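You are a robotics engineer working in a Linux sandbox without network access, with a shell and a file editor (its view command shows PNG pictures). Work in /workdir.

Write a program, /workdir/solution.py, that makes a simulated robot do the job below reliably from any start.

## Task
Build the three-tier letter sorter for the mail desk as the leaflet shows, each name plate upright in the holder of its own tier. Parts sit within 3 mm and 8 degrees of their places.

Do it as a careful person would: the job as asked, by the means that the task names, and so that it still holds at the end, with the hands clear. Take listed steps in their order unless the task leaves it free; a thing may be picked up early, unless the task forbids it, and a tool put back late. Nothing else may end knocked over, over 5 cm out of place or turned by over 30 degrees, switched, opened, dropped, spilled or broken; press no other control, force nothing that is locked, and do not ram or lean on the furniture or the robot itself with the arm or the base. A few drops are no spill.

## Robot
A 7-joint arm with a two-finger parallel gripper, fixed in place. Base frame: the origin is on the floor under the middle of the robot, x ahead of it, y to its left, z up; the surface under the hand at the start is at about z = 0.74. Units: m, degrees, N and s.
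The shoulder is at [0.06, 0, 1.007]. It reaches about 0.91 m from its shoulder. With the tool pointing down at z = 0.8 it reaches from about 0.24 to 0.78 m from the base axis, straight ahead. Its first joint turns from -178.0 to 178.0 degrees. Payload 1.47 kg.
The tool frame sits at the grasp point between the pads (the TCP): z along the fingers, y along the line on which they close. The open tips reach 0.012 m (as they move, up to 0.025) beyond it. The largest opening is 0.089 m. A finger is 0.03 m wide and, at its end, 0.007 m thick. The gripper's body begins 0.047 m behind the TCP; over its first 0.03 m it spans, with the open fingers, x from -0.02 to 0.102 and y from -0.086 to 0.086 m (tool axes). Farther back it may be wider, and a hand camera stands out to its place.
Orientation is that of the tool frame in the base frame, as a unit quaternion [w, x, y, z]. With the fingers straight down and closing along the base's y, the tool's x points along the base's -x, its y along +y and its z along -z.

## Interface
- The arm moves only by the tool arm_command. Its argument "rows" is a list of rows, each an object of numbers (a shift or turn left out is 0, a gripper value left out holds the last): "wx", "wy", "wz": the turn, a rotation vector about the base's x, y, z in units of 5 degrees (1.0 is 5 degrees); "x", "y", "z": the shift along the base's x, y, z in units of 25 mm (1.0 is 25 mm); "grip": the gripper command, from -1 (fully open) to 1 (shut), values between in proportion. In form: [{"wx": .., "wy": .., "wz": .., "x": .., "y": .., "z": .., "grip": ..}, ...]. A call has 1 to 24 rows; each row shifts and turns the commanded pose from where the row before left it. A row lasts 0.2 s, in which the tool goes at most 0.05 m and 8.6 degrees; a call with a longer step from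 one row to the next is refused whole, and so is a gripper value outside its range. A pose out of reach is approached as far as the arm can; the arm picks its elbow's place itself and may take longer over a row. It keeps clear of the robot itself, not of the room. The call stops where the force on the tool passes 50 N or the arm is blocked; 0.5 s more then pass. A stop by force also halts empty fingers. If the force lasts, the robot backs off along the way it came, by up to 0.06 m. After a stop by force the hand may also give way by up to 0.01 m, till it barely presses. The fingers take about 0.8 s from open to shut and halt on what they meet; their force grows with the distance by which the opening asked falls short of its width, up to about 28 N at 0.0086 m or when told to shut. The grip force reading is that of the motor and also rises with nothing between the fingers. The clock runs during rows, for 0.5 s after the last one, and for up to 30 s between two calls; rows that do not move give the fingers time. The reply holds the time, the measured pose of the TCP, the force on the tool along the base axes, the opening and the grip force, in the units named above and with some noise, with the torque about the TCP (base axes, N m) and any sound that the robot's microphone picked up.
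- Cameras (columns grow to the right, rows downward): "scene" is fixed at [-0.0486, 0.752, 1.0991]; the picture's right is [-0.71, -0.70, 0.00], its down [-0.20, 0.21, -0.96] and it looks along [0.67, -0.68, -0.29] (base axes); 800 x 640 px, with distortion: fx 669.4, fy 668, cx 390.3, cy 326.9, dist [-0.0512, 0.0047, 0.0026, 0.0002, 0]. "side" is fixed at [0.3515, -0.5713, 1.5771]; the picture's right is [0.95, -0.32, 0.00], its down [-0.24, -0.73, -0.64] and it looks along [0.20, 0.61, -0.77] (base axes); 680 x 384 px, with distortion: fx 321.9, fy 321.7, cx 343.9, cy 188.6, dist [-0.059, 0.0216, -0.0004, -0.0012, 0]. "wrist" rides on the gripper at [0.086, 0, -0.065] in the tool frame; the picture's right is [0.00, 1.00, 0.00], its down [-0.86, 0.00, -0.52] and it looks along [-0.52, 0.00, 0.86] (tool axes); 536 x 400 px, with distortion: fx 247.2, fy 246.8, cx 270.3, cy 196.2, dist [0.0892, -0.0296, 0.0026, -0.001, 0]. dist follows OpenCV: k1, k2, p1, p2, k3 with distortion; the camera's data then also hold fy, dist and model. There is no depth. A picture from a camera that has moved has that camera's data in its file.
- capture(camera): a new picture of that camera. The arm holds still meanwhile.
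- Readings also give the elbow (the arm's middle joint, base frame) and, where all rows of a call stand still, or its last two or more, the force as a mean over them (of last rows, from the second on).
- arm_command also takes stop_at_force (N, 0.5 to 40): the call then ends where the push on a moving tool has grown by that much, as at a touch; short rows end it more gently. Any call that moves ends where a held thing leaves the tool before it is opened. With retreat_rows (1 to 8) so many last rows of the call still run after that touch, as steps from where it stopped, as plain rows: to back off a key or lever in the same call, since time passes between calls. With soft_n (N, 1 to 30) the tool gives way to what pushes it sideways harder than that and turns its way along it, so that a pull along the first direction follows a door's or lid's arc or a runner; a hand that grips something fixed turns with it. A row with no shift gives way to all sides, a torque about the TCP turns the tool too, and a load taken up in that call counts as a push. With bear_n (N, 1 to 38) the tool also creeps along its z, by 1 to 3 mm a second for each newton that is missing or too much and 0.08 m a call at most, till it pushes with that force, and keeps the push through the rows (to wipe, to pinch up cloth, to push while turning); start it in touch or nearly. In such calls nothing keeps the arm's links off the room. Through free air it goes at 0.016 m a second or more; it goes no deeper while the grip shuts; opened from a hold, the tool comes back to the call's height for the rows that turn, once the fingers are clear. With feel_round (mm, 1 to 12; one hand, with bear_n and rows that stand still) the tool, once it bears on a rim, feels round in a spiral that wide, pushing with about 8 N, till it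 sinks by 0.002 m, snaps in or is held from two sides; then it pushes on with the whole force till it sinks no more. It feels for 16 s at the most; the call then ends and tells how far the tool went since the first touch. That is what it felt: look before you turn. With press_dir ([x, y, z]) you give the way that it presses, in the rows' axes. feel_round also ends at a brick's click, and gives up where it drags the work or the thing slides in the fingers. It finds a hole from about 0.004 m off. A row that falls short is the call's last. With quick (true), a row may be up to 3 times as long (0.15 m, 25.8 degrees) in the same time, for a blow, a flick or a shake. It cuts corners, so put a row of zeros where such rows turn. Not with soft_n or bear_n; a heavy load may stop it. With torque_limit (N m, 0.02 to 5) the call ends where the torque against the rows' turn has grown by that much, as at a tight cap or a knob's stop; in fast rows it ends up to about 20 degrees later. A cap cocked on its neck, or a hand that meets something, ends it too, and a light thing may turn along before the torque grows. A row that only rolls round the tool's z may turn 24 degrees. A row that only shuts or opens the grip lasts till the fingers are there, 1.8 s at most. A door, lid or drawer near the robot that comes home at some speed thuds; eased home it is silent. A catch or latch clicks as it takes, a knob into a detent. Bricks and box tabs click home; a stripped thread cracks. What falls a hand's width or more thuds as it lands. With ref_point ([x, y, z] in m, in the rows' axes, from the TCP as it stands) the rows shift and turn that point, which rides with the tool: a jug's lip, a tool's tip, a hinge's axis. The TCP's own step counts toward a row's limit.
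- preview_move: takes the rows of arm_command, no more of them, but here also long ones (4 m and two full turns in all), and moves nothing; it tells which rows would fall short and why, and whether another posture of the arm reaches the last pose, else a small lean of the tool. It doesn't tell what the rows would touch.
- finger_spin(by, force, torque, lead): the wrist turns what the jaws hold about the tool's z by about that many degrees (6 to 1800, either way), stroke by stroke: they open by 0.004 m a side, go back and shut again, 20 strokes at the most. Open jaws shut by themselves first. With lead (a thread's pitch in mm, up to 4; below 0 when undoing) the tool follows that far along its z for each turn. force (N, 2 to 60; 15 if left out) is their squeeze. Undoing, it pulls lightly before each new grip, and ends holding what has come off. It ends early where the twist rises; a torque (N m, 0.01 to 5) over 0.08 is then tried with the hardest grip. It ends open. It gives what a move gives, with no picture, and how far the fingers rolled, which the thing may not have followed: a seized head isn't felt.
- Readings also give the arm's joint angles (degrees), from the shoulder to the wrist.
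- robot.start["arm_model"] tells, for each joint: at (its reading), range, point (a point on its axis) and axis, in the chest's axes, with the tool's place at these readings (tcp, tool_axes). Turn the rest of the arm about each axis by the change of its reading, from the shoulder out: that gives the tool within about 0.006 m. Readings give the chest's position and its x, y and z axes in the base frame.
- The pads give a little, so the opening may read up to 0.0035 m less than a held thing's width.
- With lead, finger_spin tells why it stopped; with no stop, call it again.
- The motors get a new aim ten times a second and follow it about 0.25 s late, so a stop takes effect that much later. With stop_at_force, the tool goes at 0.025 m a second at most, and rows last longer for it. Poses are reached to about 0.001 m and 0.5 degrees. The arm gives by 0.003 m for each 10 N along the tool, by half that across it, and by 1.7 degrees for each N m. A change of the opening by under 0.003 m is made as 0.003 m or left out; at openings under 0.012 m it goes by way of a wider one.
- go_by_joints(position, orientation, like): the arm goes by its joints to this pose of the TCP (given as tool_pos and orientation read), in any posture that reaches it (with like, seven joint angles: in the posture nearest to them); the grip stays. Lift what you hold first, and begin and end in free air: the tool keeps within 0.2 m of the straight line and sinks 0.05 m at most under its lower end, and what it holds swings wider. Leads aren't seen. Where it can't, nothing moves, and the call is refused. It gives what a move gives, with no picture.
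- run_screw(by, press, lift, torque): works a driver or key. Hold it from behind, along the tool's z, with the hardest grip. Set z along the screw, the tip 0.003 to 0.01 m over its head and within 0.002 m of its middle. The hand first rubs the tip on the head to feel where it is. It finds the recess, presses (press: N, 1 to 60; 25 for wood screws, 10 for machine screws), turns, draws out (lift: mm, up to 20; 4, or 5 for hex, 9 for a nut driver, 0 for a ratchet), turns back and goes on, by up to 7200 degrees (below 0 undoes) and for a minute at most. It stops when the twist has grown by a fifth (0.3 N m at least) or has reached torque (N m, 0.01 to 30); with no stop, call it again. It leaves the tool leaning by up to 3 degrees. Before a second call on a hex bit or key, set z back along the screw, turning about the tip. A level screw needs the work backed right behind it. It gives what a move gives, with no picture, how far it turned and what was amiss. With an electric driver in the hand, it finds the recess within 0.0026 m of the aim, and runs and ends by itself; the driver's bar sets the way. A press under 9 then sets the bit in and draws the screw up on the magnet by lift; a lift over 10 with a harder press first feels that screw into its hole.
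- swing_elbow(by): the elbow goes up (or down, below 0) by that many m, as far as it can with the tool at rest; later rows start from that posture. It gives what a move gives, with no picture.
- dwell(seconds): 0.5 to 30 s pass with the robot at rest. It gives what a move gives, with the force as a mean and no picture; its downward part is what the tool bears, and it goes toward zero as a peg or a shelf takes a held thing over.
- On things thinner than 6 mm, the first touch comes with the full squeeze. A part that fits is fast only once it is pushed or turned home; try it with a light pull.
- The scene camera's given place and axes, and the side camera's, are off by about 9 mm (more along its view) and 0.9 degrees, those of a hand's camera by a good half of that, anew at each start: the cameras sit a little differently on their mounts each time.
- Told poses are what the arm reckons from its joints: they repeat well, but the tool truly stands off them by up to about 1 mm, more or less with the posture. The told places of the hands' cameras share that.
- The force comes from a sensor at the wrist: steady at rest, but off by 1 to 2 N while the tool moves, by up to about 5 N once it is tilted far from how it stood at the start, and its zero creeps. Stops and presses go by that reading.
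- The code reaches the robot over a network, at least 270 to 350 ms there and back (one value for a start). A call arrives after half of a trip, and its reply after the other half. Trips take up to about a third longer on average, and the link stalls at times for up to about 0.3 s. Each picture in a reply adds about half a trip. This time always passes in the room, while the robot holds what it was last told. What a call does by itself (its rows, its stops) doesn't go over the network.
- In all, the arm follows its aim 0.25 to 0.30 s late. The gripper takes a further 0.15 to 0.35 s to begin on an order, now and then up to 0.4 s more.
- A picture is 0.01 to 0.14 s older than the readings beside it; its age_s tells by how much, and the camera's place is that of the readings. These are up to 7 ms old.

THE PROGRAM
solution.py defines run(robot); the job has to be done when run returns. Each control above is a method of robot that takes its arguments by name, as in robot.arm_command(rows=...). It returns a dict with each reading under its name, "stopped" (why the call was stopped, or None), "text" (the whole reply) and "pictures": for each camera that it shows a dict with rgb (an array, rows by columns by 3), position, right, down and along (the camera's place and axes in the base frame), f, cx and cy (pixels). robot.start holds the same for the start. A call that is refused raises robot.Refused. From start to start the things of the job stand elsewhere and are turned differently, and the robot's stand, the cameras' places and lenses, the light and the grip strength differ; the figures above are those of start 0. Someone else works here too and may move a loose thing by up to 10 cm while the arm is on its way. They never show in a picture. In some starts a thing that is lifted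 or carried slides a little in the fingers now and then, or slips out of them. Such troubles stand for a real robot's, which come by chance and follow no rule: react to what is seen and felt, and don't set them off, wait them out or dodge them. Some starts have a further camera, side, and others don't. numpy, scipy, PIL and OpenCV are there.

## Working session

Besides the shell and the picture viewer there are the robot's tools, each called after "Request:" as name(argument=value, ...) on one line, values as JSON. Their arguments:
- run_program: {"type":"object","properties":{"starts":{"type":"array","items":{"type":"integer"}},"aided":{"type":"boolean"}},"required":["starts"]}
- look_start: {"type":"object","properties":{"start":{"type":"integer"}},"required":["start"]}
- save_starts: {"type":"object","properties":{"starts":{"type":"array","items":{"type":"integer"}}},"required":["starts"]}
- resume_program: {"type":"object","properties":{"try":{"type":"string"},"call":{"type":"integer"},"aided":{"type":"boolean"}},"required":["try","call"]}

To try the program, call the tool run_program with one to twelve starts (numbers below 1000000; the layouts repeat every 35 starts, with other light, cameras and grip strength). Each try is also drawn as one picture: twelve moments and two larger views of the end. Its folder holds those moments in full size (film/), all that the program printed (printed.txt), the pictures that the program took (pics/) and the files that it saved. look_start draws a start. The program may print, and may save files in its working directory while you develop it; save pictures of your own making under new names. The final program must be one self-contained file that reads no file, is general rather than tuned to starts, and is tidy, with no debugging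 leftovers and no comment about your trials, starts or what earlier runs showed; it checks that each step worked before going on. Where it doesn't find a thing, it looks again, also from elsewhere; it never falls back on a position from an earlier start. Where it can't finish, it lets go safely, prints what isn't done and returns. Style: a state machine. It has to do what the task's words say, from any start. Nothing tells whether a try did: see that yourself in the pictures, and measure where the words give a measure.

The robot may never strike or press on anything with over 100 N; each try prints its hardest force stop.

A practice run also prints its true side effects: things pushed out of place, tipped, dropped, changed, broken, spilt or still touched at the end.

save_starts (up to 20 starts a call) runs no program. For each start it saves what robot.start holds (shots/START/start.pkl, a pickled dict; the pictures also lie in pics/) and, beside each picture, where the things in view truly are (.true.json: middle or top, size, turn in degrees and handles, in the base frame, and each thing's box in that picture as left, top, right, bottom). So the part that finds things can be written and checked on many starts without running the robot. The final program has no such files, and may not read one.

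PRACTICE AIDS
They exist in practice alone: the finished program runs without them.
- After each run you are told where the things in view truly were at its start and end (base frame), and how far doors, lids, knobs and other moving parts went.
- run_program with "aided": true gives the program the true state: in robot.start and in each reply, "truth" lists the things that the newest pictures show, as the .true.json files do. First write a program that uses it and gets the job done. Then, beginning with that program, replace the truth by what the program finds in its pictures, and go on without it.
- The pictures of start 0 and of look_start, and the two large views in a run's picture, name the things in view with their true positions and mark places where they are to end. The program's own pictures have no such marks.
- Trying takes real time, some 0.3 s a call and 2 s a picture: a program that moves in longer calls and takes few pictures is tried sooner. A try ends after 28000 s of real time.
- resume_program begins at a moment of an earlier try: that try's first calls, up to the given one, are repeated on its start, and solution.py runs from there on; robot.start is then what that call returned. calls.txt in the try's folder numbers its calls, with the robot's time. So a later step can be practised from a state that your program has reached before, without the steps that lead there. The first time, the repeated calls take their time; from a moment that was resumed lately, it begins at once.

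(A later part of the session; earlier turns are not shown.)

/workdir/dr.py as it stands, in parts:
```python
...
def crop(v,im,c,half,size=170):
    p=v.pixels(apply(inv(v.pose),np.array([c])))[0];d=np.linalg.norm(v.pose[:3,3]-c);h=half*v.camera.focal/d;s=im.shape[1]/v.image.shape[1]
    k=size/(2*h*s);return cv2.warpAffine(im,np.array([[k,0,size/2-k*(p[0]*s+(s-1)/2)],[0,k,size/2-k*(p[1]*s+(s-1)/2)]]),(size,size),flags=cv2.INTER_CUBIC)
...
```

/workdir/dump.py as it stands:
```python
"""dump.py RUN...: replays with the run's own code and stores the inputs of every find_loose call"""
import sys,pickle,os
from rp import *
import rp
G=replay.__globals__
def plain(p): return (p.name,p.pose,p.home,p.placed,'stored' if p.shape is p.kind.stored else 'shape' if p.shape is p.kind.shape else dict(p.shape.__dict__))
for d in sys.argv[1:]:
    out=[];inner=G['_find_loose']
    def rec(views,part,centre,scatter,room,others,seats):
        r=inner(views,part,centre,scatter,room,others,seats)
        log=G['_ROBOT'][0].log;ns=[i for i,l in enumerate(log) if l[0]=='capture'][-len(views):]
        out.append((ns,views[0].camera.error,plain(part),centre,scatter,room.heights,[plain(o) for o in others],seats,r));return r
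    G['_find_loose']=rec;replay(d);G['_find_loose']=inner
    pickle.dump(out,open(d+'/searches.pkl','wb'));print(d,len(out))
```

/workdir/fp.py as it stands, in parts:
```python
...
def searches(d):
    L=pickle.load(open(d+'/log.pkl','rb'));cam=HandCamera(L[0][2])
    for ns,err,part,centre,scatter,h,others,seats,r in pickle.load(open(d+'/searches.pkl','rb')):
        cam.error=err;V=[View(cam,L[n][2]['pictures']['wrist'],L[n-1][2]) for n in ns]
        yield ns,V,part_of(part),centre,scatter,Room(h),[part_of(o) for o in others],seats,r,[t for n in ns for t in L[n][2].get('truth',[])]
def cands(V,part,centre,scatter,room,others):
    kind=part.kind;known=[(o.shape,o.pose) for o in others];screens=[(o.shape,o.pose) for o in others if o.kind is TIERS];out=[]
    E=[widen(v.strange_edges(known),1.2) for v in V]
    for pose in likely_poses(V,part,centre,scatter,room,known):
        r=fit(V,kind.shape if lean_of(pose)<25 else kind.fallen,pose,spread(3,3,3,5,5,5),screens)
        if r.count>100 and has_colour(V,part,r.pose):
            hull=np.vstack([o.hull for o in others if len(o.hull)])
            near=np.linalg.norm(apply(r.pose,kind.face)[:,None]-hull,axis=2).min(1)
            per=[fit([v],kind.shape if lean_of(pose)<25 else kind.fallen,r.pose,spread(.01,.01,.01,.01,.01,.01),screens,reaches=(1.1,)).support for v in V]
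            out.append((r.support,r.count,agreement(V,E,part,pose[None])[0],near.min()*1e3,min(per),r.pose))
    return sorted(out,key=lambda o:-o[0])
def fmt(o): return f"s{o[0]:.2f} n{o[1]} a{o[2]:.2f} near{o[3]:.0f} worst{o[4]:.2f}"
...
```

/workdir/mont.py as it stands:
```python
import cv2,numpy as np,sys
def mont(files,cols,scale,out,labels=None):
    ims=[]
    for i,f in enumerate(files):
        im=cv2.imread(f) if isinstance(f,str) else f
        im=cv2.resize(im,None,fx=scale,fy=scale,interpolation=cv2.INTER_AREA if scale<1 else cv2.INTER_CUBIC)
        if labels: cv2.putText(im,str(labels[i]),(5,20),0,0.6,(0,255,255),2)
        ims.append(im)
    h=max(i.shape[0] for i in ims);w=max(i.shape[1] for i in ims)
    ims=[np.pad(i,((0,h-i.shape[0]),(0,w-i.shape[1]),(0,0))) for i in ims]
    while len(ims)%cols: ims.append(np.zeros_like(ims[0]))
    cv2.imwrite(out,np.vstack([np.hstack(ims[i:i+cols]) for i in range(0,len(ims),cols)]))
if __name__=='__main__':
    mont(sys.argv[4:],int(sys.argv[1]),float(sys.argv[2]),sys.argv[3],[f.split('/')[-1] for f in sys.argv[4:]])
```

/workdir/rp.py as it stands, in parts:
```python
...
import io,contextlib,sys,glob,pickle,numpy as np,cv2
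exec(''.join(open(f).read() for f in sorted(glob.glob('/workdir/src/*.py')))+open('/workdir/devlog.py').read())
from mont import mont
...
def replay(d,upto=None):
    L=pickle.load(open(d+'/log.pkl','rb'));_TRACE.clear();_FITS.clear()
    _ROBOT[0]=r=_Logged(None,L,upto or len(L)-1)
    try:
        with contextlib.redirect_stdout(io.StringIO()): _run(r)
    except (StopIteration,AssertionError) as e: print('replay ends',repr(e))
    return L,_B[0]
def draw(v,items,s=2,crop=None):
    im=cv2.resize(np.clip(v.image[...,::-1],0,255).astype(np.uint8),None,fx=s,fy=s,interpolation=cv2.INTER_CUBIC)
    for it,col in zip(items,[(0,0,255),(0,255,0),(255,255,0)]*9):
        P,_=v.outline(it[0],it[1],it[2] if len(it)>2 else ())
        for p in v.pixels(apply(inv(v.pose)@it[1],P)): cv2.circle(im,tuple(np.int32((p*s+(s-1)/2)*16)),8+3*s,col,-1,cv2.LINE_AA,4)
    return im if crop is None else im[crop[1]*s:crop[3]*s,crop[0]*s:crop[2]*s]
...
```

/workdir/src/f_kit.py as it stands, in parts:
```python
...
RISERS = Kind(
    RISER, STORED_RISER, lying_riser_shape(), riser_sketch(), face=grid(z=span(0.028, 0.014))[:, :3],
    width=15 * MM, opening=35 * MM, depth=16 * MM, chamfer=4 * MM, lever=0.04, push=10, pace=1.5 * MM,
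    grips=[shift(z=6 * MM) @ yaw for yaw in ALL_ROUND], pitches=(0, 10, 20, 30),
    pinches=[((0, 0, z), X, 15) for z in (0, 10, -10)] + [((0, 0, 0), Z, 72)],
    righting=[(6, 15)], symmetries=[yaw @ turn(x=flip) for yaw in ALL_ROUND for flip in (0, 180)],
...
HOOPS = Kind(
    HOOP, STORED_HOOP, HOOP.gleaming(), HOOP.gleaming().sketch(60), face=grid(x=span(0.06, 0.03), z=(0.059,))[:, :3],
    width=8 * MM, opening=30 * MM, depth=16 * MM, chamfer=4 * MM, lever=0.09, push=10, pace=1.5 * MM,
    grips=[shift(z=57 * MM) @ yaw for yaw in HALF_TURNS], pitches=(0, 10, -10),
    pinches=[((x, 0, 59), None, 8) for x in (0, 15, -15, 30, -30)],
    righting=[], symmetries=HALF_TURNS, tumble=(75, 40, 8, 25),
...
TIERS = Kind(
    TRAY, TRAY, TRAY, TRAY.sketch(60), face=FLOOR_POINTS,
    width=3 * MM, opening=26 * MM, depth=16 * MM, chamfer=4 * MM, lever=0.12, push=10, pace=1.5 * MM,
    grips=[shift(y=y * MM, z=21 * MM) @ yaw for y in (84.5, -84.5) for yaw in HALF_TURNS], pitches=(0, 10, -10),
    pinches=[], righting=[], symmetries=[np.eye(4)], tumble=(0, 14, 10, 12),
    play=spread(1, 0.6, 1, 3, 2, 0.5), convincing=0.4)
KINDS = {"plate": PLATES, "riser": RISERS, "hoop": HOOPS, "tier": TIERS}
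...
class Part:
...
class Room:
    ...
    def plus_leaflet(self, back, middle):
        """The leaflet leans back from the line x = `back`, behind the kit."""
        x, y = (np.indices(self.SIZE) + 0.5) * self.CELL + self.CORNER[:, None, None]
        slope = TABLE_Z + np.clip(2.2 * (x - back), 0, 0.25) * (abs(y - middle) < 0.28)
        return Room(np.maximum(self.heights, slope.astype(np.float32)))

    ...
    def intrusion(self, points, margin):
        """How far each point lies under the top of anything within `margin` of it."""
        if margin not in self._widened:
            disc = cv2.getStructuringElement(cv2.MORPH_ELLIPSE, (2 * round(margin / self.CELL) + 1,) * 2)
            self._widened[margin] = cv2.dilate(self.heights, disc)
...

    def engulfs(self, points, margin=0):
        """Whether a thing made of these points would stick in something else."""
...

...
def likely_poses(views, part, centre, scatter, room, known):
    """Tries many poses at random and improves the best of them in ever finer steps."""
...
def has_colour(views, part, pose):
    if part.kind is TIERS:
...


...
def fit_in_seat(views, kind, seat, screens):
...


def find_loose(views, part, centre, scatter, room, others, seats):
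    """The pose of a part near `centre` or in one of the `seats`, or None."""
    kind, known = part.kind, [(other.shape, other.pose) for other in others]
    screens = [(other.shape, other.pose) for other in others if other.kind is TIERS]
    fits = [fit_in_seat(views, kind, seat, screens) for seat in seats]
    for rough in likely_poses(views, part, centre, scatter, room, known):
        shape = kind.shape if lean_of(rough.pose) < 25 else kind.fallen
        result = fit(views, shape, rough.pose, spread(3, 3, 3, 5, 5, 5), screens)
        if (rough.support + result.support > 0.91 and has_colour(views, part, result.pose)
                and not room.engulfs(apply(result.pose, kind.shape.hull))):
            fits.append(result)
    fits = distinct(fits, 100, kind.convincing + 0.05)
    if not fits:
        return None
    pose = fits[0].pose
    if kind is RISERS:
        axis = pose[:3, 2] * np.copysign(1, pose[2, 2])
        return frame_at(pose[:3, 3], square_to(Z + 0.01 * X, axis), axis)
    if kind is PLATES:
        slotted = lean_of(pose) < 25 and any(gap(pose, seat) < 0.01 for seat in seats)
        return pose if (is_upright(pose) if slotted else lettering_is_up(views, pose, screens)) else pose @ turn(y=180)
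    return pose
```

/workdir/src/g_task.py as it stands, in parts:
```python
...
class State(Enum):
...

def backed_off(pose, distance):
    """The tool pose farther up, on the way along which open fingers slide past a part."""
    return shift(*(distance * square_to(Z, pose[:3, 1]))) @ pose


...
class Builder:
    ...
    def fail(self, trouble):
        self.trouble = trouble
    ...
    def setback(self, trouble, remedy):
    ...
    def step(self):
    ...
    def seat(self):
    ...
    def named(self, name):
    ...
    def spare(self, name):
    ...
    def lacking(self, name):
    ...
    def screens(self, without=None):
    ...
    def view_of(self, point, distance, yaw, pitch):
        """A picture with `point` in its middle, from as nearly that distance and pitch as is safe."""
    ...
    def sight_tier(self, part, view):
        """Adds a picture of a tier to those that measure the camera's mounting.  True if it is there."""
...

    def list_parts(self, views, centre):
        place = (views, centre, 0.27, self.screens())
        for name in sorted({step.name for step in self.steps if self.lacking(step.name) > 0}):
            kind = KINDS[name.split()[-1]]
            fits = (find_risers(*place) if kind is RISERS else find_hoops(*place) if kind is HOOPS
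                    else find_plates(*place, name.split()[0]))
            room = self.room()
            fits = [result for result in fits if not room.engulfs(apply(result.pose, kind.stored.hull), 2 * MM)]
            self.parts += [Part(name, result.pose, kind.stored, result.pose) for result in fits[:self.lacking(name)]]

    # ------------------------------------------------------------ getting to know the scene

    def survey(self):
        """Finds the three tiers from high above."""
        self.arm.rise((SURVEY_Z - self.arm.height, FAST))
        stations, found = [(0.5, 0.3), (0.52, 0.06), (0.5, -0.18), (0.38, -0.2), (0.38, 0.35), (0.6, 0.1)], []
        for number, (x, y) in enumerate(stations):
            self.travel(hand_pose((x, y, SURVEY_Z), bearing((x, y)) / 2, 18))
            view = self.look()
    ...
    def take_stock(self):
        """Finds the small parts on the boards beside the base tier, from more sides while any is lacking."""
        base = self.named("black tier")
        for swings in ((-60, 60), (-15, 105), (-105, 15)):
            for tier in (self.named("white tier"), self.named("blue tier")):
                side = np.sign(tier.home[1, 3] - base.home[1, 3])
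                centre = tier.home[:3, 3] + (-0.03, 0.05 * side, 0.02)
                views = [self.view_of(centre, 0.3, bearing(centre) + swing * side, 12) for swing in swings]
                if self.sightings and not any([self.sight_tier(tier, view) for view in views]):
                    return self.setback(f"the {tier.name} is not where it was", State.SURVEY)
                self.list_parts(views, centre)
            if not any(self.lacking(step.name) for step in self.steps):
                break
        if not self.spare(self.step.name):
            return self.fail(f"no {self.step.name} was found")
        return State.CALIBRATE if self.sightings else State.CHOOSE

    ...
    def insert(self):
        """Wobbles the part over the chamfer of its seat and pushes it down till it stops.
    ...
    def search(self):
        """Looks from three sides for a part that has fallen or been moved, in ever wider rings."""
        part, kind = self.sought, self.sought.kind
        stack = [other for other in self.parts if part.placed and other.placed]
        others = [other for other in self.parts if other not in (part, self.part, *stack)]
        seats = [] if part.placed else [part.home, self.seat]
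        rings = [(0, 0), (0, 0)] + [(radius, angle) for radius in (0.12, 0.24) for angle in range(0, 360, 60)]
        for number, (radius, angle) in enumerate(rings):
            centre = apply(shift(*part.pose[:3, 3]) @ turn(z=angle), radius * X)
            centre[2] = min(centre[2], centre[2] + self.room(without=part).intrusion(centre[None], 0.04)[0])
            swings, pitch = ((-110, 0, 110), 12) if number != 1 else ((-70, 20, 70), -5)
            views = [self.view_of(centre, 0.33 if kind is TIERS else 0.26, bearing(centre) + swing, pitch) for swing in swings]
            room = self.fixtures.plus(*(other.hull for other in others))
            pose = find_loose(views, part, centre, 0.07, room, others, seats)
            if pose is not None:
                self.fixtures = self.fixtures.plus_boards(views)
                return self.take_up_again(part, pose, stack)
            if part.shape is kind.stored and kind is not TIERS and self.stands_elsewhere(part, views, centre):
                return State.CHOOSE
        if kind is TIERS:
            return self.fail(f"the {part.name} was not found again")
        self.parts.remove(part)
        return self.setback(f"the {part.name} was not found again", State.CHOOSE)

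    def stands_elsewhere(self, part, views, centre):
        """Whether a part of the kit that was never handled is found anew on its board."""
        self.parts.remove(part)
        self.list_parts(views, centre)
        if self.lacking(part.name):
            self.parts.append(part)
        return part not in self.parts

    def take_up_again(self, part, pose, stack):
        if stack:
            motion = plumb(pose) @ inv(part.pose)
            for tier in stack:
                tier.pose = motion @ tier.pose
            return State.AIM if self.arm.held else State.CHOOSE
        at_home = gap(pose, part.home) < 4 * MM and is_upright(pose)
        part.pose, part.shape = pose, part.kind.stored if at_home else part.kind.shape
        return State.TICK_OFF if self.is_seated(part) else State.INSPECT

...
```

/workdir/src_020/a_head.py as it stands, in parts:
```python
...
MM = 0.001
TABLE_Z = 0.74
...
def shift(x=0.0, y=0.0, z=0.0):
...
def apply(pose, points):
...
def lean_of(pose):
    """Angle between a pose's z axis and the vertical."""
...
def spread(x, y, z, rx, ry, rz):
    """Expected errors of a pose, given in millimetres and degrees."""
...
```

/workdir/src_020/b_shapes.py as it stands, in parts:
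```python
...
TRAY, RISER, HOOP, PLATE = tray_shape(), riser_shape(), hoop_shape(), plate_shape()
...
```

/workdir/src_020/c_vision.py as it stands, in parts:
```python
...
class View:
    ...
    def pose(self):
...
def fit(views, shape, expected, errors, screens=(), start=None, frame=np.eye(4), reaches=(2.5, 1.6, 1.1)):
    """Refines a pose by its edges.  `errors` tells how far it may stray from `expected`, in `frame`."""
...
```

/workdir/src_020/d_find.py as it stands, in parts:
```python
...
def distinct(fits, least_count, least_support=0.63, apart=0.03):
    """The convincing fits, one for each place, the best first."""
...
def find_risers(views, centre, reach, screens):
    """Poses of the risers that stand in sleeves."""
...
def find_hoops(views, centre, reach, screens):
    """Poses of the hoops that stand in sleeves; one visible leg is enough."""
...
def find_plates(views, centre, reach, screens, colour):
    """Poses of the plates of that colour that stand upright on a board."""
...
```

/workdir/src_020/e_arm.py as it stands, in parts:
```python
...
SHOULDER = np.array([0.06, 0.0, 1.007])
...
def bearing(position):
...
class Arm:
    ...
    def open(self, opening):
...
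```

```bash
cd /workdir && rm -rf src_020; cp -r src src_021; cat > /tmp/y.py <<'EOF'
import sys;sys.path.insert(0,'/workdir')
from rp import *
G=replay.__globals__;fr=find_risers
def f(*a):
    r=fr(*a);print([(round(float(x.support),2),x.count,(x.pose[:2,3]*1e3).round().tolist()) for x in r],file=sys.stderr);return r
G['find_risers']=f
L,b=replay('runs/'+sys.argv[1],30)
print([(p.name[:5],(p.pose[:2,3]*1e3).round().tolist()) for p in b.parts if p.kind in (RISERS,HOOPS)])
EOF
(python /tmp/y.py 021_start112 >/tmp/a.txt 2>&1 & python /tmp/y.py 021_start70 > /tmp/b.txt 2>&1; wait); cat /tmp/a.txt /tmp/b.txt; V=1 python st.py runs/021_start112 | head -20
```

```text
[(0.78, 223, [502.0, -344.0]), (0.77, 219, [613.0, -349.0]), (0.77, 222, [558.0, -346.0]), (0.72, 221, [448.0, -341.0])]
[(0.78, 220, [565.0, 488.0]), (0.77, 223, [455.0, 488.0]), (0.75, 220, [620.0, 488.0]), (0.74, 222, [510.0, 487.0])]
[(0.78, 224, [448.0, -341.0]), (0.74, 221, [503.0, -344.0]), (0.74, 220, [613.0, -349.0]), (0.73, 223, [558.0, -346.0])]
replay ends StopIteration()
[('hoop', [360.0, -158.0]), ('hoop', [490.0, -428.0]), ('riser', [613.0, -349.0]), ('riser', [558.0, -346.0]), ('riser', [448.0, -341.0]), ('riser', [565.0, 488.0]), ('riser', [455.0, 488.0]), ('riser', [620.0, 488.0]), ('riser', [510.0, 487.0])]
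[(0.81, 222, [559.0, -348.0]), (0.78, 224, [615.0, -348.0]), (0.78, 222, [504.0, -348.0]), (0.77, 220, [670.0, -348.0])]
[(0.8, 220, [669.0, 488.0]), (0.79, 219, [614.0, 488.0]), (0.79, 191, [504.0, 488.0]), (0.76, 225, [559.0, 488.0])]
[(0.82, 223, [504.0, -348.0]), (0.78, 221, [614.0, -348.0]), (0.77, 221, [560.0, -348.0]), (0.76, 220, [670.0, -348.0])]
[(0.81, 223, [614.0, 489.0]), (0.8, 221, [505.0, 488.0]), (0.79, 219, [559.0, 488.0]), (0.77, 221, [669.0, 489.0])]
[(0.79, 221, [504.0, -348.0]), (0.79, 221, [615.0, -348.0]), (0.77, 223, [559.0, -348.0]), (0.71, 133, [670.0, -348.0])]
replay ends StopIteration()
[('hoop', [408.0, -170.0]), ('hoop', [528.0, -427.0]), ('riser', [615.0, -348.0]), ('riser', [504.0, -348.0]), ('riser', [670.0, -348.0]), ('riser', [669.0, 488.0]), ('riser', [614.0, 488.0]), ('riser', [504.0, 488.0]), ('riser', [559.0, 488.0])]
== 021_start112 ot done: riser onto the blue tier; white tier onto the blue tier; green plate onto the white tier; hoop onto the white tier; hoop onto the white tier.
  LOST 55] the red plate has slipped out of the fingers
    found ('[356.1 453.4 768. ]', '[0.2 0.2 1. ]', 90)
  INSPECT riser onto t 80] refit n=110 s=0.40 d [-0.1 -0.5 -0.3 -0.  -0.  -0. ]
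  INSPECT 80] the riser is not where it was
    found None
    found None
    found None
    found None
  INSPECT riser onto t 109] refit n=110 s=0.41 d [ 1.7  5.8 -0.5 -0.   0.1  0. ]
  INSPECT 109] the riser is not where it was
    found None
    found None
  LOST 194] the blue tier has slipped out of the fingers
    found ('[508.2 113.8 807.7]', '[-0.  -0.4  0.9]', 19)
    grip blue tier ready True w 0.003 cost 0 0 lean 25 part [508.4 113.8 808. ] [-0.  -0.4  0.9]
  INSPECT 279] the hand did not get over the riser
  INSPECT 281] the hand did not get over the riser
  INSPECT 284] the hand did not get over the riser
  INSPECT 285] the hand did not get over the riser
```

```bash
cd /workdir && rm -f v/a.png; python tr.py 021_start112 76 82 riser 100 | grep -v "T tier riser (0.[0-9]*, -"; python tr.py 021_start70 58 70 zzz 100; python rp.py runs/021_start112 1 81 2>&1 | tail -1; python tr.py 021_start112 277 283 zzz 140
```

```text
 #76  17 t 213.1 [362. 69.1 791.7] F [0.5, 0.5, 0.2] w 2.8 j3 -6.8 
      T tier riser (0.454, 0.488, 0.786) -90.0 0
      T tier riser (0.509, 0.488, 0.786) -90.0 0
      T tier riser (0.564, 0.488, 0.786) -90.0 0
      T tier riser (0.619, 0.488, 0.786) -90.0 0
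 #77  24 t 216.6 [362.7 70.2 785. ] F [0.3, 0.3, 0.7] w 2.8 j3 -6.7 row 14: the force on the tool ch
RELEASE
 #78  1 t 218.0 [362.7 70.2 785. ] F [0.5, 0.3, 0.6] w 20.0 j3 -6.7 
 #79  4 t 219.6 [362.3 69.8 834.5] F [0.4, 0.3, 0.1] w 20.0 j3 -5.8 
VERIFY
 #80 capture
 verify n=64 s=0.89 d [-0. -0.4 -0.2 -0.3 0.2 0.1] at [362.8 70.3 758.9] 92.1
TICK_OFF
CHOOSE
INSPECT
 #81  15 t 224.3 [356.6 394.4 856.3] F [0.3, 0.2, 0.4] w 34.7 j3 17.6 
 #82 capture
 refit n=110 s=0.40 d [-0.1 -0.5 -0.3 -0. -0. -0. ] at [356.4 394.1 785.8] -0.0
!! the riser is not where it was
SEARCH
 #58  9 t 176.1 [407.6 394.4 806. ] F [-0.3, -0.1, -0.3] w 34.8 j3 29.7 
 #59  1 t 177.8 [405.9 395.2 806.3] F [-2.9, 0.3, 0.3] w 11.8 j3 30.2 
 #60  1 t 179.6 [407.7 394.4 806.3] F [-0.2, -0.3, -0.3] w 34.8 j3 29.8 
 #61  4 t 181.3 [407.8 394.1 856.6] F [-0.7, -0.2, -0.4] w 34.8 j3 32.1 
!! the fingers did not get hold of the riser
SEARCH
 #62  22 t 187.8 [415.2 382. 949.5] F [-0.6, -0.5, -0.2] w 88.8 j3 17.6 
 #63 capture
 #64  20 t 193.4 [415.2 405.7 949.9] F [-0.4, -0.3, -0.2] w 88.8 j3 26.0 
 #65 capture
 #66  20 t 198.9 [392.9 397.5 950.4] F [-0.3, 0.0, -0.4] w 88.8 j3 37.8 
 #67 capture
 find_loose n=257 s=0.48 d [ 0.1 0.3 -1.1 -0.8 -0.8 -0. ] at [405. 396.2 785.2] -0.0
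 find_loose n=0 s=0.00 d [ 0. 0. 0. -0. 0. 0.] at [677.3 157. 800.2] -1.5
 found None
CHOOSE
INSPECT
 #68  10 t 209.4 [ 368.1 368. 1129.6] F [-0.4, -0.1, -0.5] w 88.8 j3 38.9 
 #69 go_by 0 t 213.0 [ 376.9 361.3 1130. ] F [-0.5, -0.3, -0.5] w 88.8 j3 8.8 
 #70  11 t 216.9 [407.4 394.7 855.6] F [-0.3, -0.1, -0.4] w 34.8 j3 9.3 
IndexError: list index out of range
 #277  1 t 747.9 [400.1 165.4 900.1] F [0.9, 0.5, -0.1] w 34.7 j3 11.5 
 #278  4 t 749.5 [399.7 164.8 950. ] F [1.0, 0.4, -0.1] w 34.7 j3 11.0 
VERIFY
 #279 capture
 verify n=82 s=0.76 d [-0. -0.3 -0.2 -0.1 -0.2 0. ] at [400.2 164.7 879.9] 2.0
TICK_OFF
CHOOSE
INSPECT
 #280  24 t 756.1 [177.1 14.4 874.8] F [1.2, 0.7, -0.2] w 34.7 j3 37.3 
 #281  14 t 757.3 [168. 7.7 871.3] F [1.1, 0.2, -0.1] w 34.7 j3 36.4 
!! the hand did not get over the riser
INSPECT
 #282  16 t 761.8 [ 358.8 21.1 1130.8] F [0.8, 0.5, -0.2] w 34.7 j3 14.2 
 #283 go_by 0 t 767.8 [ 306.6 -170.8 1130.1] F [1.3, 0.6, -0.1] w 34.7 j3 -15.0 
```

View /workdir/v/a.png

```text
The path /workdir/v/a.png does not exist. Please provide a valid path.
```

```bash
cd /workdir && V=1 python st.py runs/021_start99 | cut -c1-125
```

```text
== 021_start99 ue tier; riser onto the blue tier; white tier onto the blue tier; green plate onto the white tier; hoop onto t
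  LOST 77] the riser has slipped out of the fingers
    found None
    found None
    found None
    found None
    found None
    found ('[484.9  99.7 801.3]', '[-0. -0.  1.]', -44)
  LOST 128] the riser has slipped out of the fingers
    found ('[477.9 -29.8 752.7]', '[0.6 0.8 0. ]', 161)
    grip riser ready True w 0.015 cost 0 7 lean 50 part [477.9 -29.8 752.7] [0.6 0.8 0. ]
  LOST 177] the yellow plate has slipped out of the fingers
    found ('[482.3  35.1 825.7]', '[1.  0.1 0. ]', 75)
    grip yellow plate ready False w 0.03 cost 128 142 lean 0 part [482.3  35.1 825.7] [1.  0.1 0. ]
  GRASP 188] the fingers did not get hold of the yellow plate
    found ('[473.6  38.3 825.6]', '[ 1. -0. -0.]', 128)
    grip yellow plate ready False w 0.06 cost 154 243 lean 25 part [473.6  38.3 825.6] [ 1. -0. -0.]
  SET_DOWN 206] the yellow plate has to be taken afresh
    found ('[585.1  30.5 825.4]', '[-0.5 -0.9  0. ]', -31)
    grip yellow plate ready True w 0.06 cost 0 1 lean 51 part [585.1  30.5 825.4] [-0.5 -0.9  0. ]
  PROBE 230] the yellow plate did not go in as expected
  AIM yellow plate ont 235] measure_hold n=71 s=0.25 d [ 0.1  0.1 -0.1  0.1  0.  -0. ]
  LOST 282] the riser has slipped out of the fingers
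    found ('[509.2  67.1 845.7]', '[-0.1  0.8  0.6]', -171)
    grip riser ready False w 0.015 cost 114 117 lean 0 part [509.2  67.1 845.7] [-0.1  0.8  0.6]
  SET_DOWN 295] the riser has to be taken afresh
    found ('[583.2 -19.3 831.5]', '[-0.5  0.9  0. ]', -136)
    grip riser ready True w 0.015 cost 0 2 lean 50 part [583.2 -19.3 831.5] [-0.5  0.9  0. ]
  PROBE 326] the riser did not go in as expected
  PROBE 337] the riser did not go in as expected
  PROBE 348] the riser did not go in as expected
  PROBE 359] the riser did not go in as expected
  SET_DOWN 363] the riser has to be taken afresh
    found ('[583.4 -20.8 832.6]', '[-0.5  0.9  0. ]', -131)
    grip riser ready True w 0.015 cost 0 1 lean 50 part [583.4 -20.8 832.6] [-0.5  0.9  0. ]
  PROBE 393] the riser did not go in as expected
  PROBE 403] the riser did not go in as expected
  PROBE 415] the riser did not go in as expected
  PROBE 426] the riser did not go in as expected
  SET_DOWN 430] the riser has to be taken afresh
    found ('[582.7 -19.8 824.7]', '[-0.5  0.9  0. ]', -141)
    grip riser ready False w 0.07200000000000001 cost 157 215 lean 25 part [582.7 -19.8 824.7] [-0.5  0.9  0. ]
  GRASP 443] the fingers did not get hold of the riser
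    found ('[583.8 -20.5 831.2]', '[ 0.5 -0.9  0.1]', 23)
    grip riser ready True w 0.015 cost 0 2 lean 56 part [583.8 -20.5 831.2] [ 0.5 -0.9  0.1]
  GRASP 454] the fingers did not get hold of the riser
    found ('[579.2 -23.  833.5]', '[-0.5  0.9  0. ]', -141)
    grip riser ready True w 0.015 cost 0 1 lean 49 part [579.2 -23.  833.5] [-0.5  0.9  0. ]
  PROBE 481] the riser did not go in as expected
```

View /workdir/runs/021_start99/film.png

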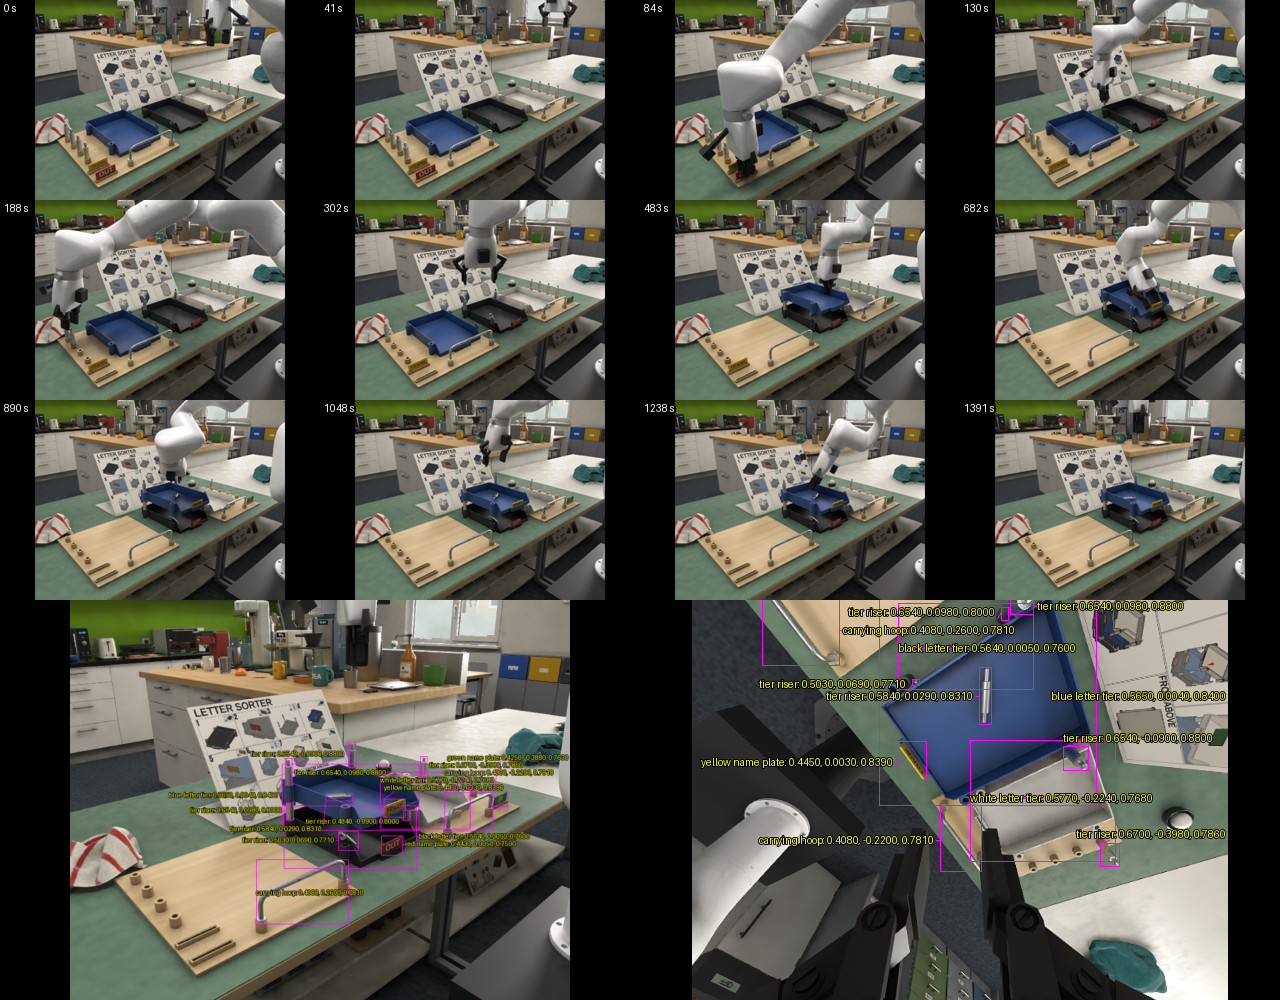

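```bash
cd /workdir && python dump.py runs/021_start99; cat > /tmp/x.py <<'EOF'
import sys;sys.path.insert(0,'/workdir')
from fp import *
ims=[]
for i,(ns,V,part,centre,scatter,room,others,seats,r,T) in enumerate(searches('runs/021_start99')):
    if i not in (0,1,5): continue
    t=min(T,key=lambda t:np.linalg.norm(np.array(t['centre'])-(.503,.069,.771)));print(ns,t['centre'],t['tilt'],centre)
    C=cands(V,part,centre,scatter,room,others)
    for o in C[:2]: print('  ',fmt(o),(o[5][:3,3]*1e3).round(),round(lean_of(o[5])),(room.intrusion(apply(o[5],RISER.hull),0)>.005).mean())
    scr=[(o.shape,o.pose) for o in others if o.kind is TIERS]
    f=fit_in_seat(V,RISERS,seats[1],scr);print('  seat',f.support,f.count,has_colour(V,part,f.pose))
    ims+=[crop(v,draw(v,[(RISER,f.pose,scr)] if i==5 else [],2),np.array(t['centre']),.07,260) for v in V]
mont(ims,3,1,'v/a.png')
EOF
rm -f v/a.png; python /tmp/x.py
```

```text
replay ends AssertionError((475, 'go_by_joints', 'arm_command'))
runs/021_start99 16
[81, 83, 85] [0.502, 0.078, 0.777] 25 [0.5  0.08 0.78]Traceback (most recent call last):
  File "/tmp/x.py", line 7, in <module>
    C=cands(V,part,centre,scatter,room,others)
  File "/workdir/fp.py", line 18, in cands
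    r=fit(V,kind.shape if lean_of(pose)<25 else kind.fallen,pose,spread(3,3,3,5,5,5),screens)
                          ~~~~~~~^^^^^^
  File "<string>", line 79, in lean_of
TypeError: 'Fit' object is not subscriptable
```

View /workdir/v/a.png

```text
The path /workdir/v/a.png does not exist. Please provide a valid path.
```

```bash
cd /workdir && sed -i 's/for pose in likely_poses(V,part,centre,scatter,room,known):/for pose in [x.pose for x in likely_poses(V,part,centre,scatter,room,known)]:/' fp.py; python /tmp/x.py
```

```text
[81, 83, 85] [0.502, 0.078, 0.777] 25 [0.5  0.08 0.78]
   s0.59 n173 a0.28 near5 worst0.56 [501.  78. 775.] 27 0.0
   s0.58 n189 a0.26 near10 worst0.42 [503.  78. 781.] 26 0.0
  seat 0.3149520944660023 247 True
[88, 90, 92] [0.502, 0.078, 0.777] 25 [0.5  0.08 0.78]
   s0.59 n185 a0.26 near9 worst0.55 [500.  76. 778.] 28 0.0
   s0.55 n189 a0.25 near10 worst0.52 [501.  78. 783.] 30 0.0
  seat 0.2952267266314177 249 True
[116, 120, 122] [0.502, 0.078, 0.777] 25 [0.38 0.08 0.74]
   s0.46 n199 a0.27 near20 worst0.37 [393. 228. 751.] 88 0.0
   s0.44 n204 a0.26 near7 worst0.41 [392. 190. 756.] 77 0.006172839506172839
  seat 0.5262976167811738 108 True
```

View /workdir/v/a.png

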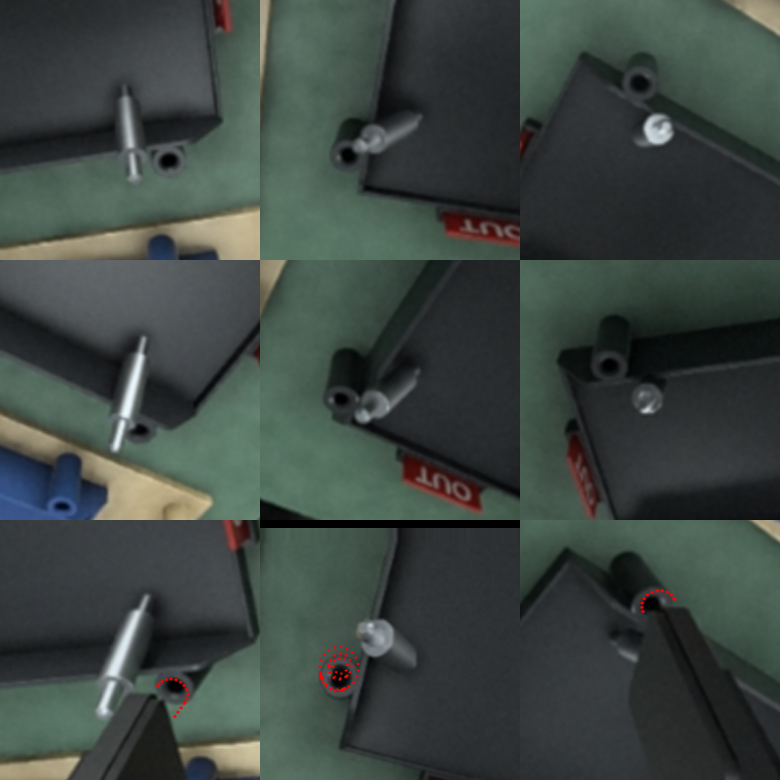

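```bash
cd /workdir && python tr.py 021_start99 184 190 yellow 100 | cut -c1-100;  python tr.py 021_start99 214 246 yellow 100 | cut -c1-100
```

```text
 #184 capture
      T yellow name plate (0.482, 0.035, 0.825) -82.0 90
 #185  20 t 527.5 [469.6 16.7 999.1] F [-1.1, 0.3, 0.2] w 88.4 j3 -5.6 
 #186 capture
 find_loose n=48 s=0.70 d [-0. 0.5 6.2 0.3 1.3 0.3] at [452.8 428.5 769.5] 90.4
 find_loose n=151 s=0.50 d [-0.2 -0.2 -8.9 -1.4 0.4 -0.6] at [444.7 3.9 830.9] 89.4
 found ('[482.3 35.1 825.7]', '[1. 0.1 0. ]', 75)
INSPECT
 #187  24 t 542.0 [483. 7.4 914.4] F [-0.7, -0.2, 0.5] w 42.5 j3 17.6 
 #188  7 t 544.3 [485.4 6. 899.9] F [-0.6, -0.2, 0.3] w 42.5 j3 18.3 
GRASP
 grip yellow plate ready False w 0.03 cost 128 142 lean 0 part [482.3 35.1 825.7] [1. 0.1 0. ]
 #189  24 t 549.9 [486.1 5.2 852.1] F [-0.6, -0.2, 0.3] w 42.5 j3 18.2 
 #190  18 t 553.9 [486.7 5.3 845.3] F [-0.2, 0.0, 1.4] w 42.5 j3 18.1 row 16: the force on the tool 
      T yellow name plate (0.482, 0.036, 0.817) -82.0 86
 #214 capture
      T yellow name plate (0.585, 0.031, 0.825) 150.0 90
 #215  20 t 628.0 [600. 32.2 989.2] F [-0.6, -0.3, 0.0] w 88.4 j3 -6.3 
 #216 capture
 #217  20 t 633.5 [578.9 43.5 989. ] F [-1.2, 0.0, 0.2] w 88.4 j3 -0.9 
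 #218 capture
 find_loose n=0 s=0.00 d [ 0. 0. 0. -0. -0. -0.] at [453.4 428.6 763.3] 90.2
 find_loose n=159 s=0.35 d [-0.5 1.2 -9.3 -0.3 -0.4 -0.6] at [443.4 3.6 830.5] 89.4
 found ('[585.1 30.5 825.4]', '[-0.5 -0.9 0. ]', -31)
INSPECT
 #219  13 t 645.4 [577. 16.3 899.7] F [-3.0, 1.4, -0.6] w 72.4 j3 -2.7 
GRASP
 grip yellow plate ready True w 0.06 cost 0 1 lean 51 part [585.1 30.5 825.4] [-0.5 -0.9 0. ]
 #220  24 t 651.1 [577.3 17.3 851.8] F [-2.9, 1.1, -0.9] w 72.4 j3 -1.8 
 #221  18 t 654.1 [577.6 17.3 847.6] F [-2.7, 1.8, -0.3] w 72.4 j3 -1.7 row 11: the force on the too
 #222  4 t 655.7 [577.4 17.2 850.4] F [-2.9, 1.6, -0.8] w 72.4 j3 -1.8 
      T yellow name plate (0.585, 0.03, 0.825) 150.0 90
 #223  1 t 658.0 [577.4 17.3 850.4] F [-2.9, 1.5, -0.7] w 59.8 j3 -1.8 
 #224  4 t 659.7 [577. 16.9 875. ] F [-3.1, 1.3, -0.9] w 59.8 j3 -2.2 
      T yellow name plate (0.584, 0.03, 0.85) 150.0 90
AIM
 #225  19 t 664.4 [468.9 4. 886.9] F [-2.2, 0.0, -0.1] w 59.8 j3 0.9 
      T yellow name plate (0.444, 0.004, 0.871) 90.0 1
 #226 capture
 measure_hold n=65 s=0.80 d [-0.1 0.5 0.3 0.1 -0. -0. ] at [444.8 3.5 871.1] -89.8
 refit n=176 s=0.60 d [ 1. -0.1 -0. -0.1 -0. -0.1] at [570.7 4.1 820.7] -0.1
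INSERT
 #227  1 t 665.9 [469.5 3.8 879.5] F [-2.7, 0.3, 0.2] w 59.8 j3 0.8 
      T yellow name plate (0.445, 0.004, 0.863) 90.0 1
 #228  23 t 671.4 [469.9 4.4 866.2] F [-2.4, 0.2, 0.1] w 59.8 j3 0.9 
      T yellow name plate (0.445, 0.004, 0.85) 90.0 1
 #229  18 t 675.8 [469.4 4.4 860.1] F [-3.3, 0.0, -0.1] w 59.8 j3 0.9 
      T yellow name plate (0.445, 0.004, 0.844) 90.0 1
 #230  24 t 681.7 [469.2 4. 847.4] F [-3.4, 0.7, 1.1] w 59.8 j3 0.9 row 24: the force on the tool ch
      T yellow name plate (0.444, 0.004, 0.831) 90.0 1
PROBE
 #231  9 t 684.3 [469.4 4.1 882.3] F [-2.7, 0.3, 0.0] w 59.8 j3 0.9 
      T yellow name plate (0.445, 0.004, 0.866) 90.0 1
 #232  2 t 685.5 [476.6 4.4 882.7] F [-2.3, 0.1, 0.1] w 59.8 j3 0.8 
      T yellow name plate (0.452, 0.005, 0.867) 90.0 1
 #233  24 t 691.2 [476.6 4.8 868.8] F [-2.3, 0.3, -0.1] w 59.8 j3 0.8 
      T yellow name plate (0.452, 0.005, 0.853) 90.0 1
 #234  23 t 696.9 [476.4 5.3 855.7] F [-2.9, 0.6, 1.0] w 59.8 j3 0.8 row 23: the force on the tool c
      T yellow name plate (0.452, 0.005, 0.84) 90.0 1
 #235  3 t 698.3 [476.5 4.6 875.3] F [-2.6, 0.2, -0.4] w 59.8 j3 0.8 
      T yellow name plate (0.452, 0.005, 0.859) 90.0 1
!! the yellow plate did not go in as expected
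AIM
 #236  3 t 699.8 [470.1 4.6 877.7] F [-2.7, 0.1, -0.2] w 59.8 j3 0.8 
      T yellow name plate (0.446, 0.005, 0.862) 90.0 1
 #237 capture
 measure_hold n=71 s=0.25 d [ 0.1 0.1 -0.1 0.1 0. -0. ] at [446.2 4.2 870.8] -90.3
 refit n=163 s=0.64 d [-1.2 0.5 -0.5 -0.1 -0. 0.4] at [569.5 4.6 820.3] 0.3
INSERT
 #238  1 t 701.4 [467.8 5. 870.8] F [-2.3, 0.2, 0.0] w 59.8 j3 0.9 
      T yellow name plate (0.443, 0.005, 0.855) 91.0 1
 #239  24 t 707.0 [467.8 4.9 856.7] F [-2.7, 0.5, 0.0] w 59.8 j3 0.9 
      T yellow name plate (0.443, 0.005, 0.841) 91.0 1
 #240  18 t 711.4 [467.8 4. 851.5] F [-2.5, 0.3, 0.3] w 59.8 j3 0.9 
      T yellow name plate (0.443, 0.004, 0.835) 91.0 1
 #241  24 t 715.3 [467.4 5.1 844.2] F [-2.8, 0.7, 1.0] w 59.8 j3 0.9 row 15: the force on the tool c
      T yellow name plate (0.443, 0.005, 0.828) 91.0 1
RELEASE
 #242  1 t 716.7 [468.2 4.5 844.3] F [-2.5, 0.2, 0.4] w 72.1 j3 0.9 
      T yellow name plate (0.443, 0.005, 0.832) 90.0 5
 #243  4 t 718.4 [467.6 5. 894.2] F [-2.6, 0.3, -0.2] w 72.1 j3 0.9 
      T yellow name plate (0.444, 0.003, 0.839) 90.0 0
VERIFY
 #244 capture
 verify n=52 s=0.87 d [-0.6 -0.4 -0.5 0.6 -0.1 0. ] at [444.7 3.3 838.7] 90.3
TICK_OFF
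CHOOSE
INSPECT
 #245  16 t 723.3 [ 505.4 -398.9 857.3] F [-1.0, 0.1, 0.1] w 34.7 j3 -14.8 
 #246 capture
 refit n=110 s=0.81 d [-0.2 0.4 -0.6 -0. 0. 0. ] at [ 504.8 -398.1 785.9] 0.0
GRASP
 grip riser ready True w 0.015 cost 0 1 lean 0 part [ 504.8 -398.1 785.9] [0. 0. 1.]
```

```bash
cd /workdir && python - <<'EOF'
p='src/f_kit.py';s=open(p).read()
old=s[s.index("    fits = [fit_in_seat(views, kind, seat, screens) for seat in seats]"):s.index("    if not fits:\n        return None")]
s=s.replace(old,'''    fits = distinct([fit_in_seat(views, kind, seat, screens) for seat in seats], 130, 0.55)
    for rough in likely_poses(views, part, centre, scatter, room, known):
        result = max((fit(views, shape, rough.pose, spread(3, 3, 3, 5, 5, 5), screens) for shape in {kind.shape, kind.fallen}),
                     key=lambda result: result.support)
        if (min(rough.support, 0.4) + result.support > 0.9 and has_colour(views, part, result.pose)
                and not room.engulfs(apply(result.pose, kind.shape.hull))):
            fits.append(result)
    fits = distinct(fits, 100, 0.5)
''')
s=s.replace('''        slope = TABLE_Z''','''        slope = TABLE_Z''')
open(p,'w').write(s)

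p='src/g_task.py';s=open(p).read()
old=s[s.index("    def list_parts("):s.index("    # ------------------------------------------------------------ getting to know the scene")]
s=s.replace(old,'''    def stored_parts(self, views, centre):
        """(support, part) for all that looks like a lacking part of the kit."""
        place, finds = (views, centre, 0.27, self.screens()), []
        for name in sorted({step.name for step in self.steps if self.lacking(step.name)}):
            kind = KINDS[name.split()[-1]]
            fits = (find_risers(*place) if kind is RISERS else find_hoops(*place) if kind is HOOPS
                    else find_plates(*place, name.split()[0]))
            finds += [(result.support, Part(name, result.pose, kind.stored, result.pose)) for result in fits]
        return finds

    def add_likeliest(self, finds):
        """Lists as many parts as are lacking, the clearest first, and returns the least support among them."""
        least = 1.0
        for support, part in sorted(finds, key=lambda find: -find[0]):
            if self.lacking(part.name) and within_reach(part.pose) and not self.room().engulfs(part.hull, 2 * MM):
                self.parts.append(part)
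                least = support
        return least

''')
old=s[s.index('        base = self.named("black tier")\n        for swings'):s.index("        if not self.spare(self.step.name):\n            return self.fail")]
s=s.replace(old,'''        base, known, finds = self.named("black tier"), self.parts, []
        for swings in ((-60, 60), (-15, 105), (-105, 15)):
            self.parts = list(known)
            for tier in (self.named("white tier"), self.named("blue tier")):
                side = np.sign(tier.home[1, 3] - base.home[1, 3])
                centre = tier.home[:3, 3] + (-0.03, 0.05 * side, 0.02)
                views = [self.view_of(centre, 0.3, bearing(centre) + swing * side, 12) for swing in swings]
                if self.sightings and not any([self.sight_tier(tier, view) for view in views]):
                    return self.setback(f"the {tier.name} is not where it was", State.SURVEY)
                finds += self.stored_parts(views, centre)
            if self.add_likeliest(finds) > 0.64 and not any(self.lacking(step.name) for step in self.steps):
                break
''')
old=s[s.index("            if part.shape is kind.stored and kind is not TIERS and self.stands_elsewhere"):s.index("        if kind is TIERS:\n            return self.fail(f\"the {part.name} was not found")]
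s=s.replace(old,"")
old=s[s.index("    def stands_elsewhere"):s.index("    def take_up_again")]
s=s.replace(old,"")
s=s.replace('''        seats = [] if part.placed else [part.home, self.seat]
''','')
s=s.replace('''            pose = find_loose(views, part, centre, 0.07, room, others, seats)
            if pose is not None:''','''            seats = [seat for seat in (part.home, self.seat) if not stack and np.linalg.norm((seat[:3, 3] - centre)[:2]) < 0.07]
            pose = find_loose(views, part, centre, 0.07, room, others, seats)
            if pose is not None and within_reach(pose):''')
s=s.replace('''def backed_off(''','''def within_reach(pose):
    return 0.15 < np.linalg.norm(pose[:2, 3] - SHOULDER[:2]) < 0.8


def backed_off(''')
open(p,'w').write(s)
EOF
cat > /tmp/x.py <<'EOF'
import sys;sys.path.insert(0,'/workdir')
from fp import *
G=find_loose.__globals__;hc=has_colour
for d in sys.argv[1:]:
  for i,(ns,V,part,centre,scatter,room,others,seats,r,T) in enumerate(searches(d)):
    if '110' in d: part=Part('riser',shift(*centre[:2],.786),RISER,None)
    seats=[s for s in seats if np.linalg.norm((s[:3,3]-centre)[:2])<.07 and '110' not in d]
    p=find_loose(V,part,centre,.07,room,others,seats)
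    print(ns[0],part.name[:5],None if p is None else ((p[:3,3]*1e3).round().tolist(),min(round(np.linalg.norm(p[:3,3]-t['centre'])*1e3) for t in T)),end=' | ')
EOF
(python /tmp/x.py runs/021_start99 > /tmp/a.txt & python /tmp/x.py runs/020_start110 runs/020_start48 >/tmp/b.txt; wait); cat /tmp/a.txt; echo; cat /tmp/b.txt
```

```text
81 riser ([502.0, 78.0, 778.0], 1) | 88 riser None | 95 riser None | 102 riser None | 109 riser None | 116 riser None | 134 riser ([478.0, -30.0, 753.0], 1) | 182 yello ([482.0, 35.0, 826.0], 1) | 196 yello ([474.0, 38.0, 826.0], 1) | 214 yello ([585.0, 30.0, 825.0], 1) | 286 riser ([509.0, 67.0, 846.0], 2) | 303 riser ([583.0, -19.0, 831.0], 1) | 371 riser ([583.0, -21.0, 833.0], 2) | 438 riser ([583.0, -20.0, 825.0], 7) | 448 riser ([584.0, -20.0, 831.0], 1) | 462 riser ([579.0, -23.0, 833.0], 1) | 
231 riser None | 238 riser None | 245 riser None | 252 riser None | 259 riser None | 266 riser None | 273 riser None | 280 riser None | 287 riser None | 296 riser None | 303 riser None | 313 riser None | 321 riser None | 328 riser None | 224 riser None | 243 riser None | 251 riser None | 258 riser None | 265 riser None | 272 riser None | 286 riser None | 
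```

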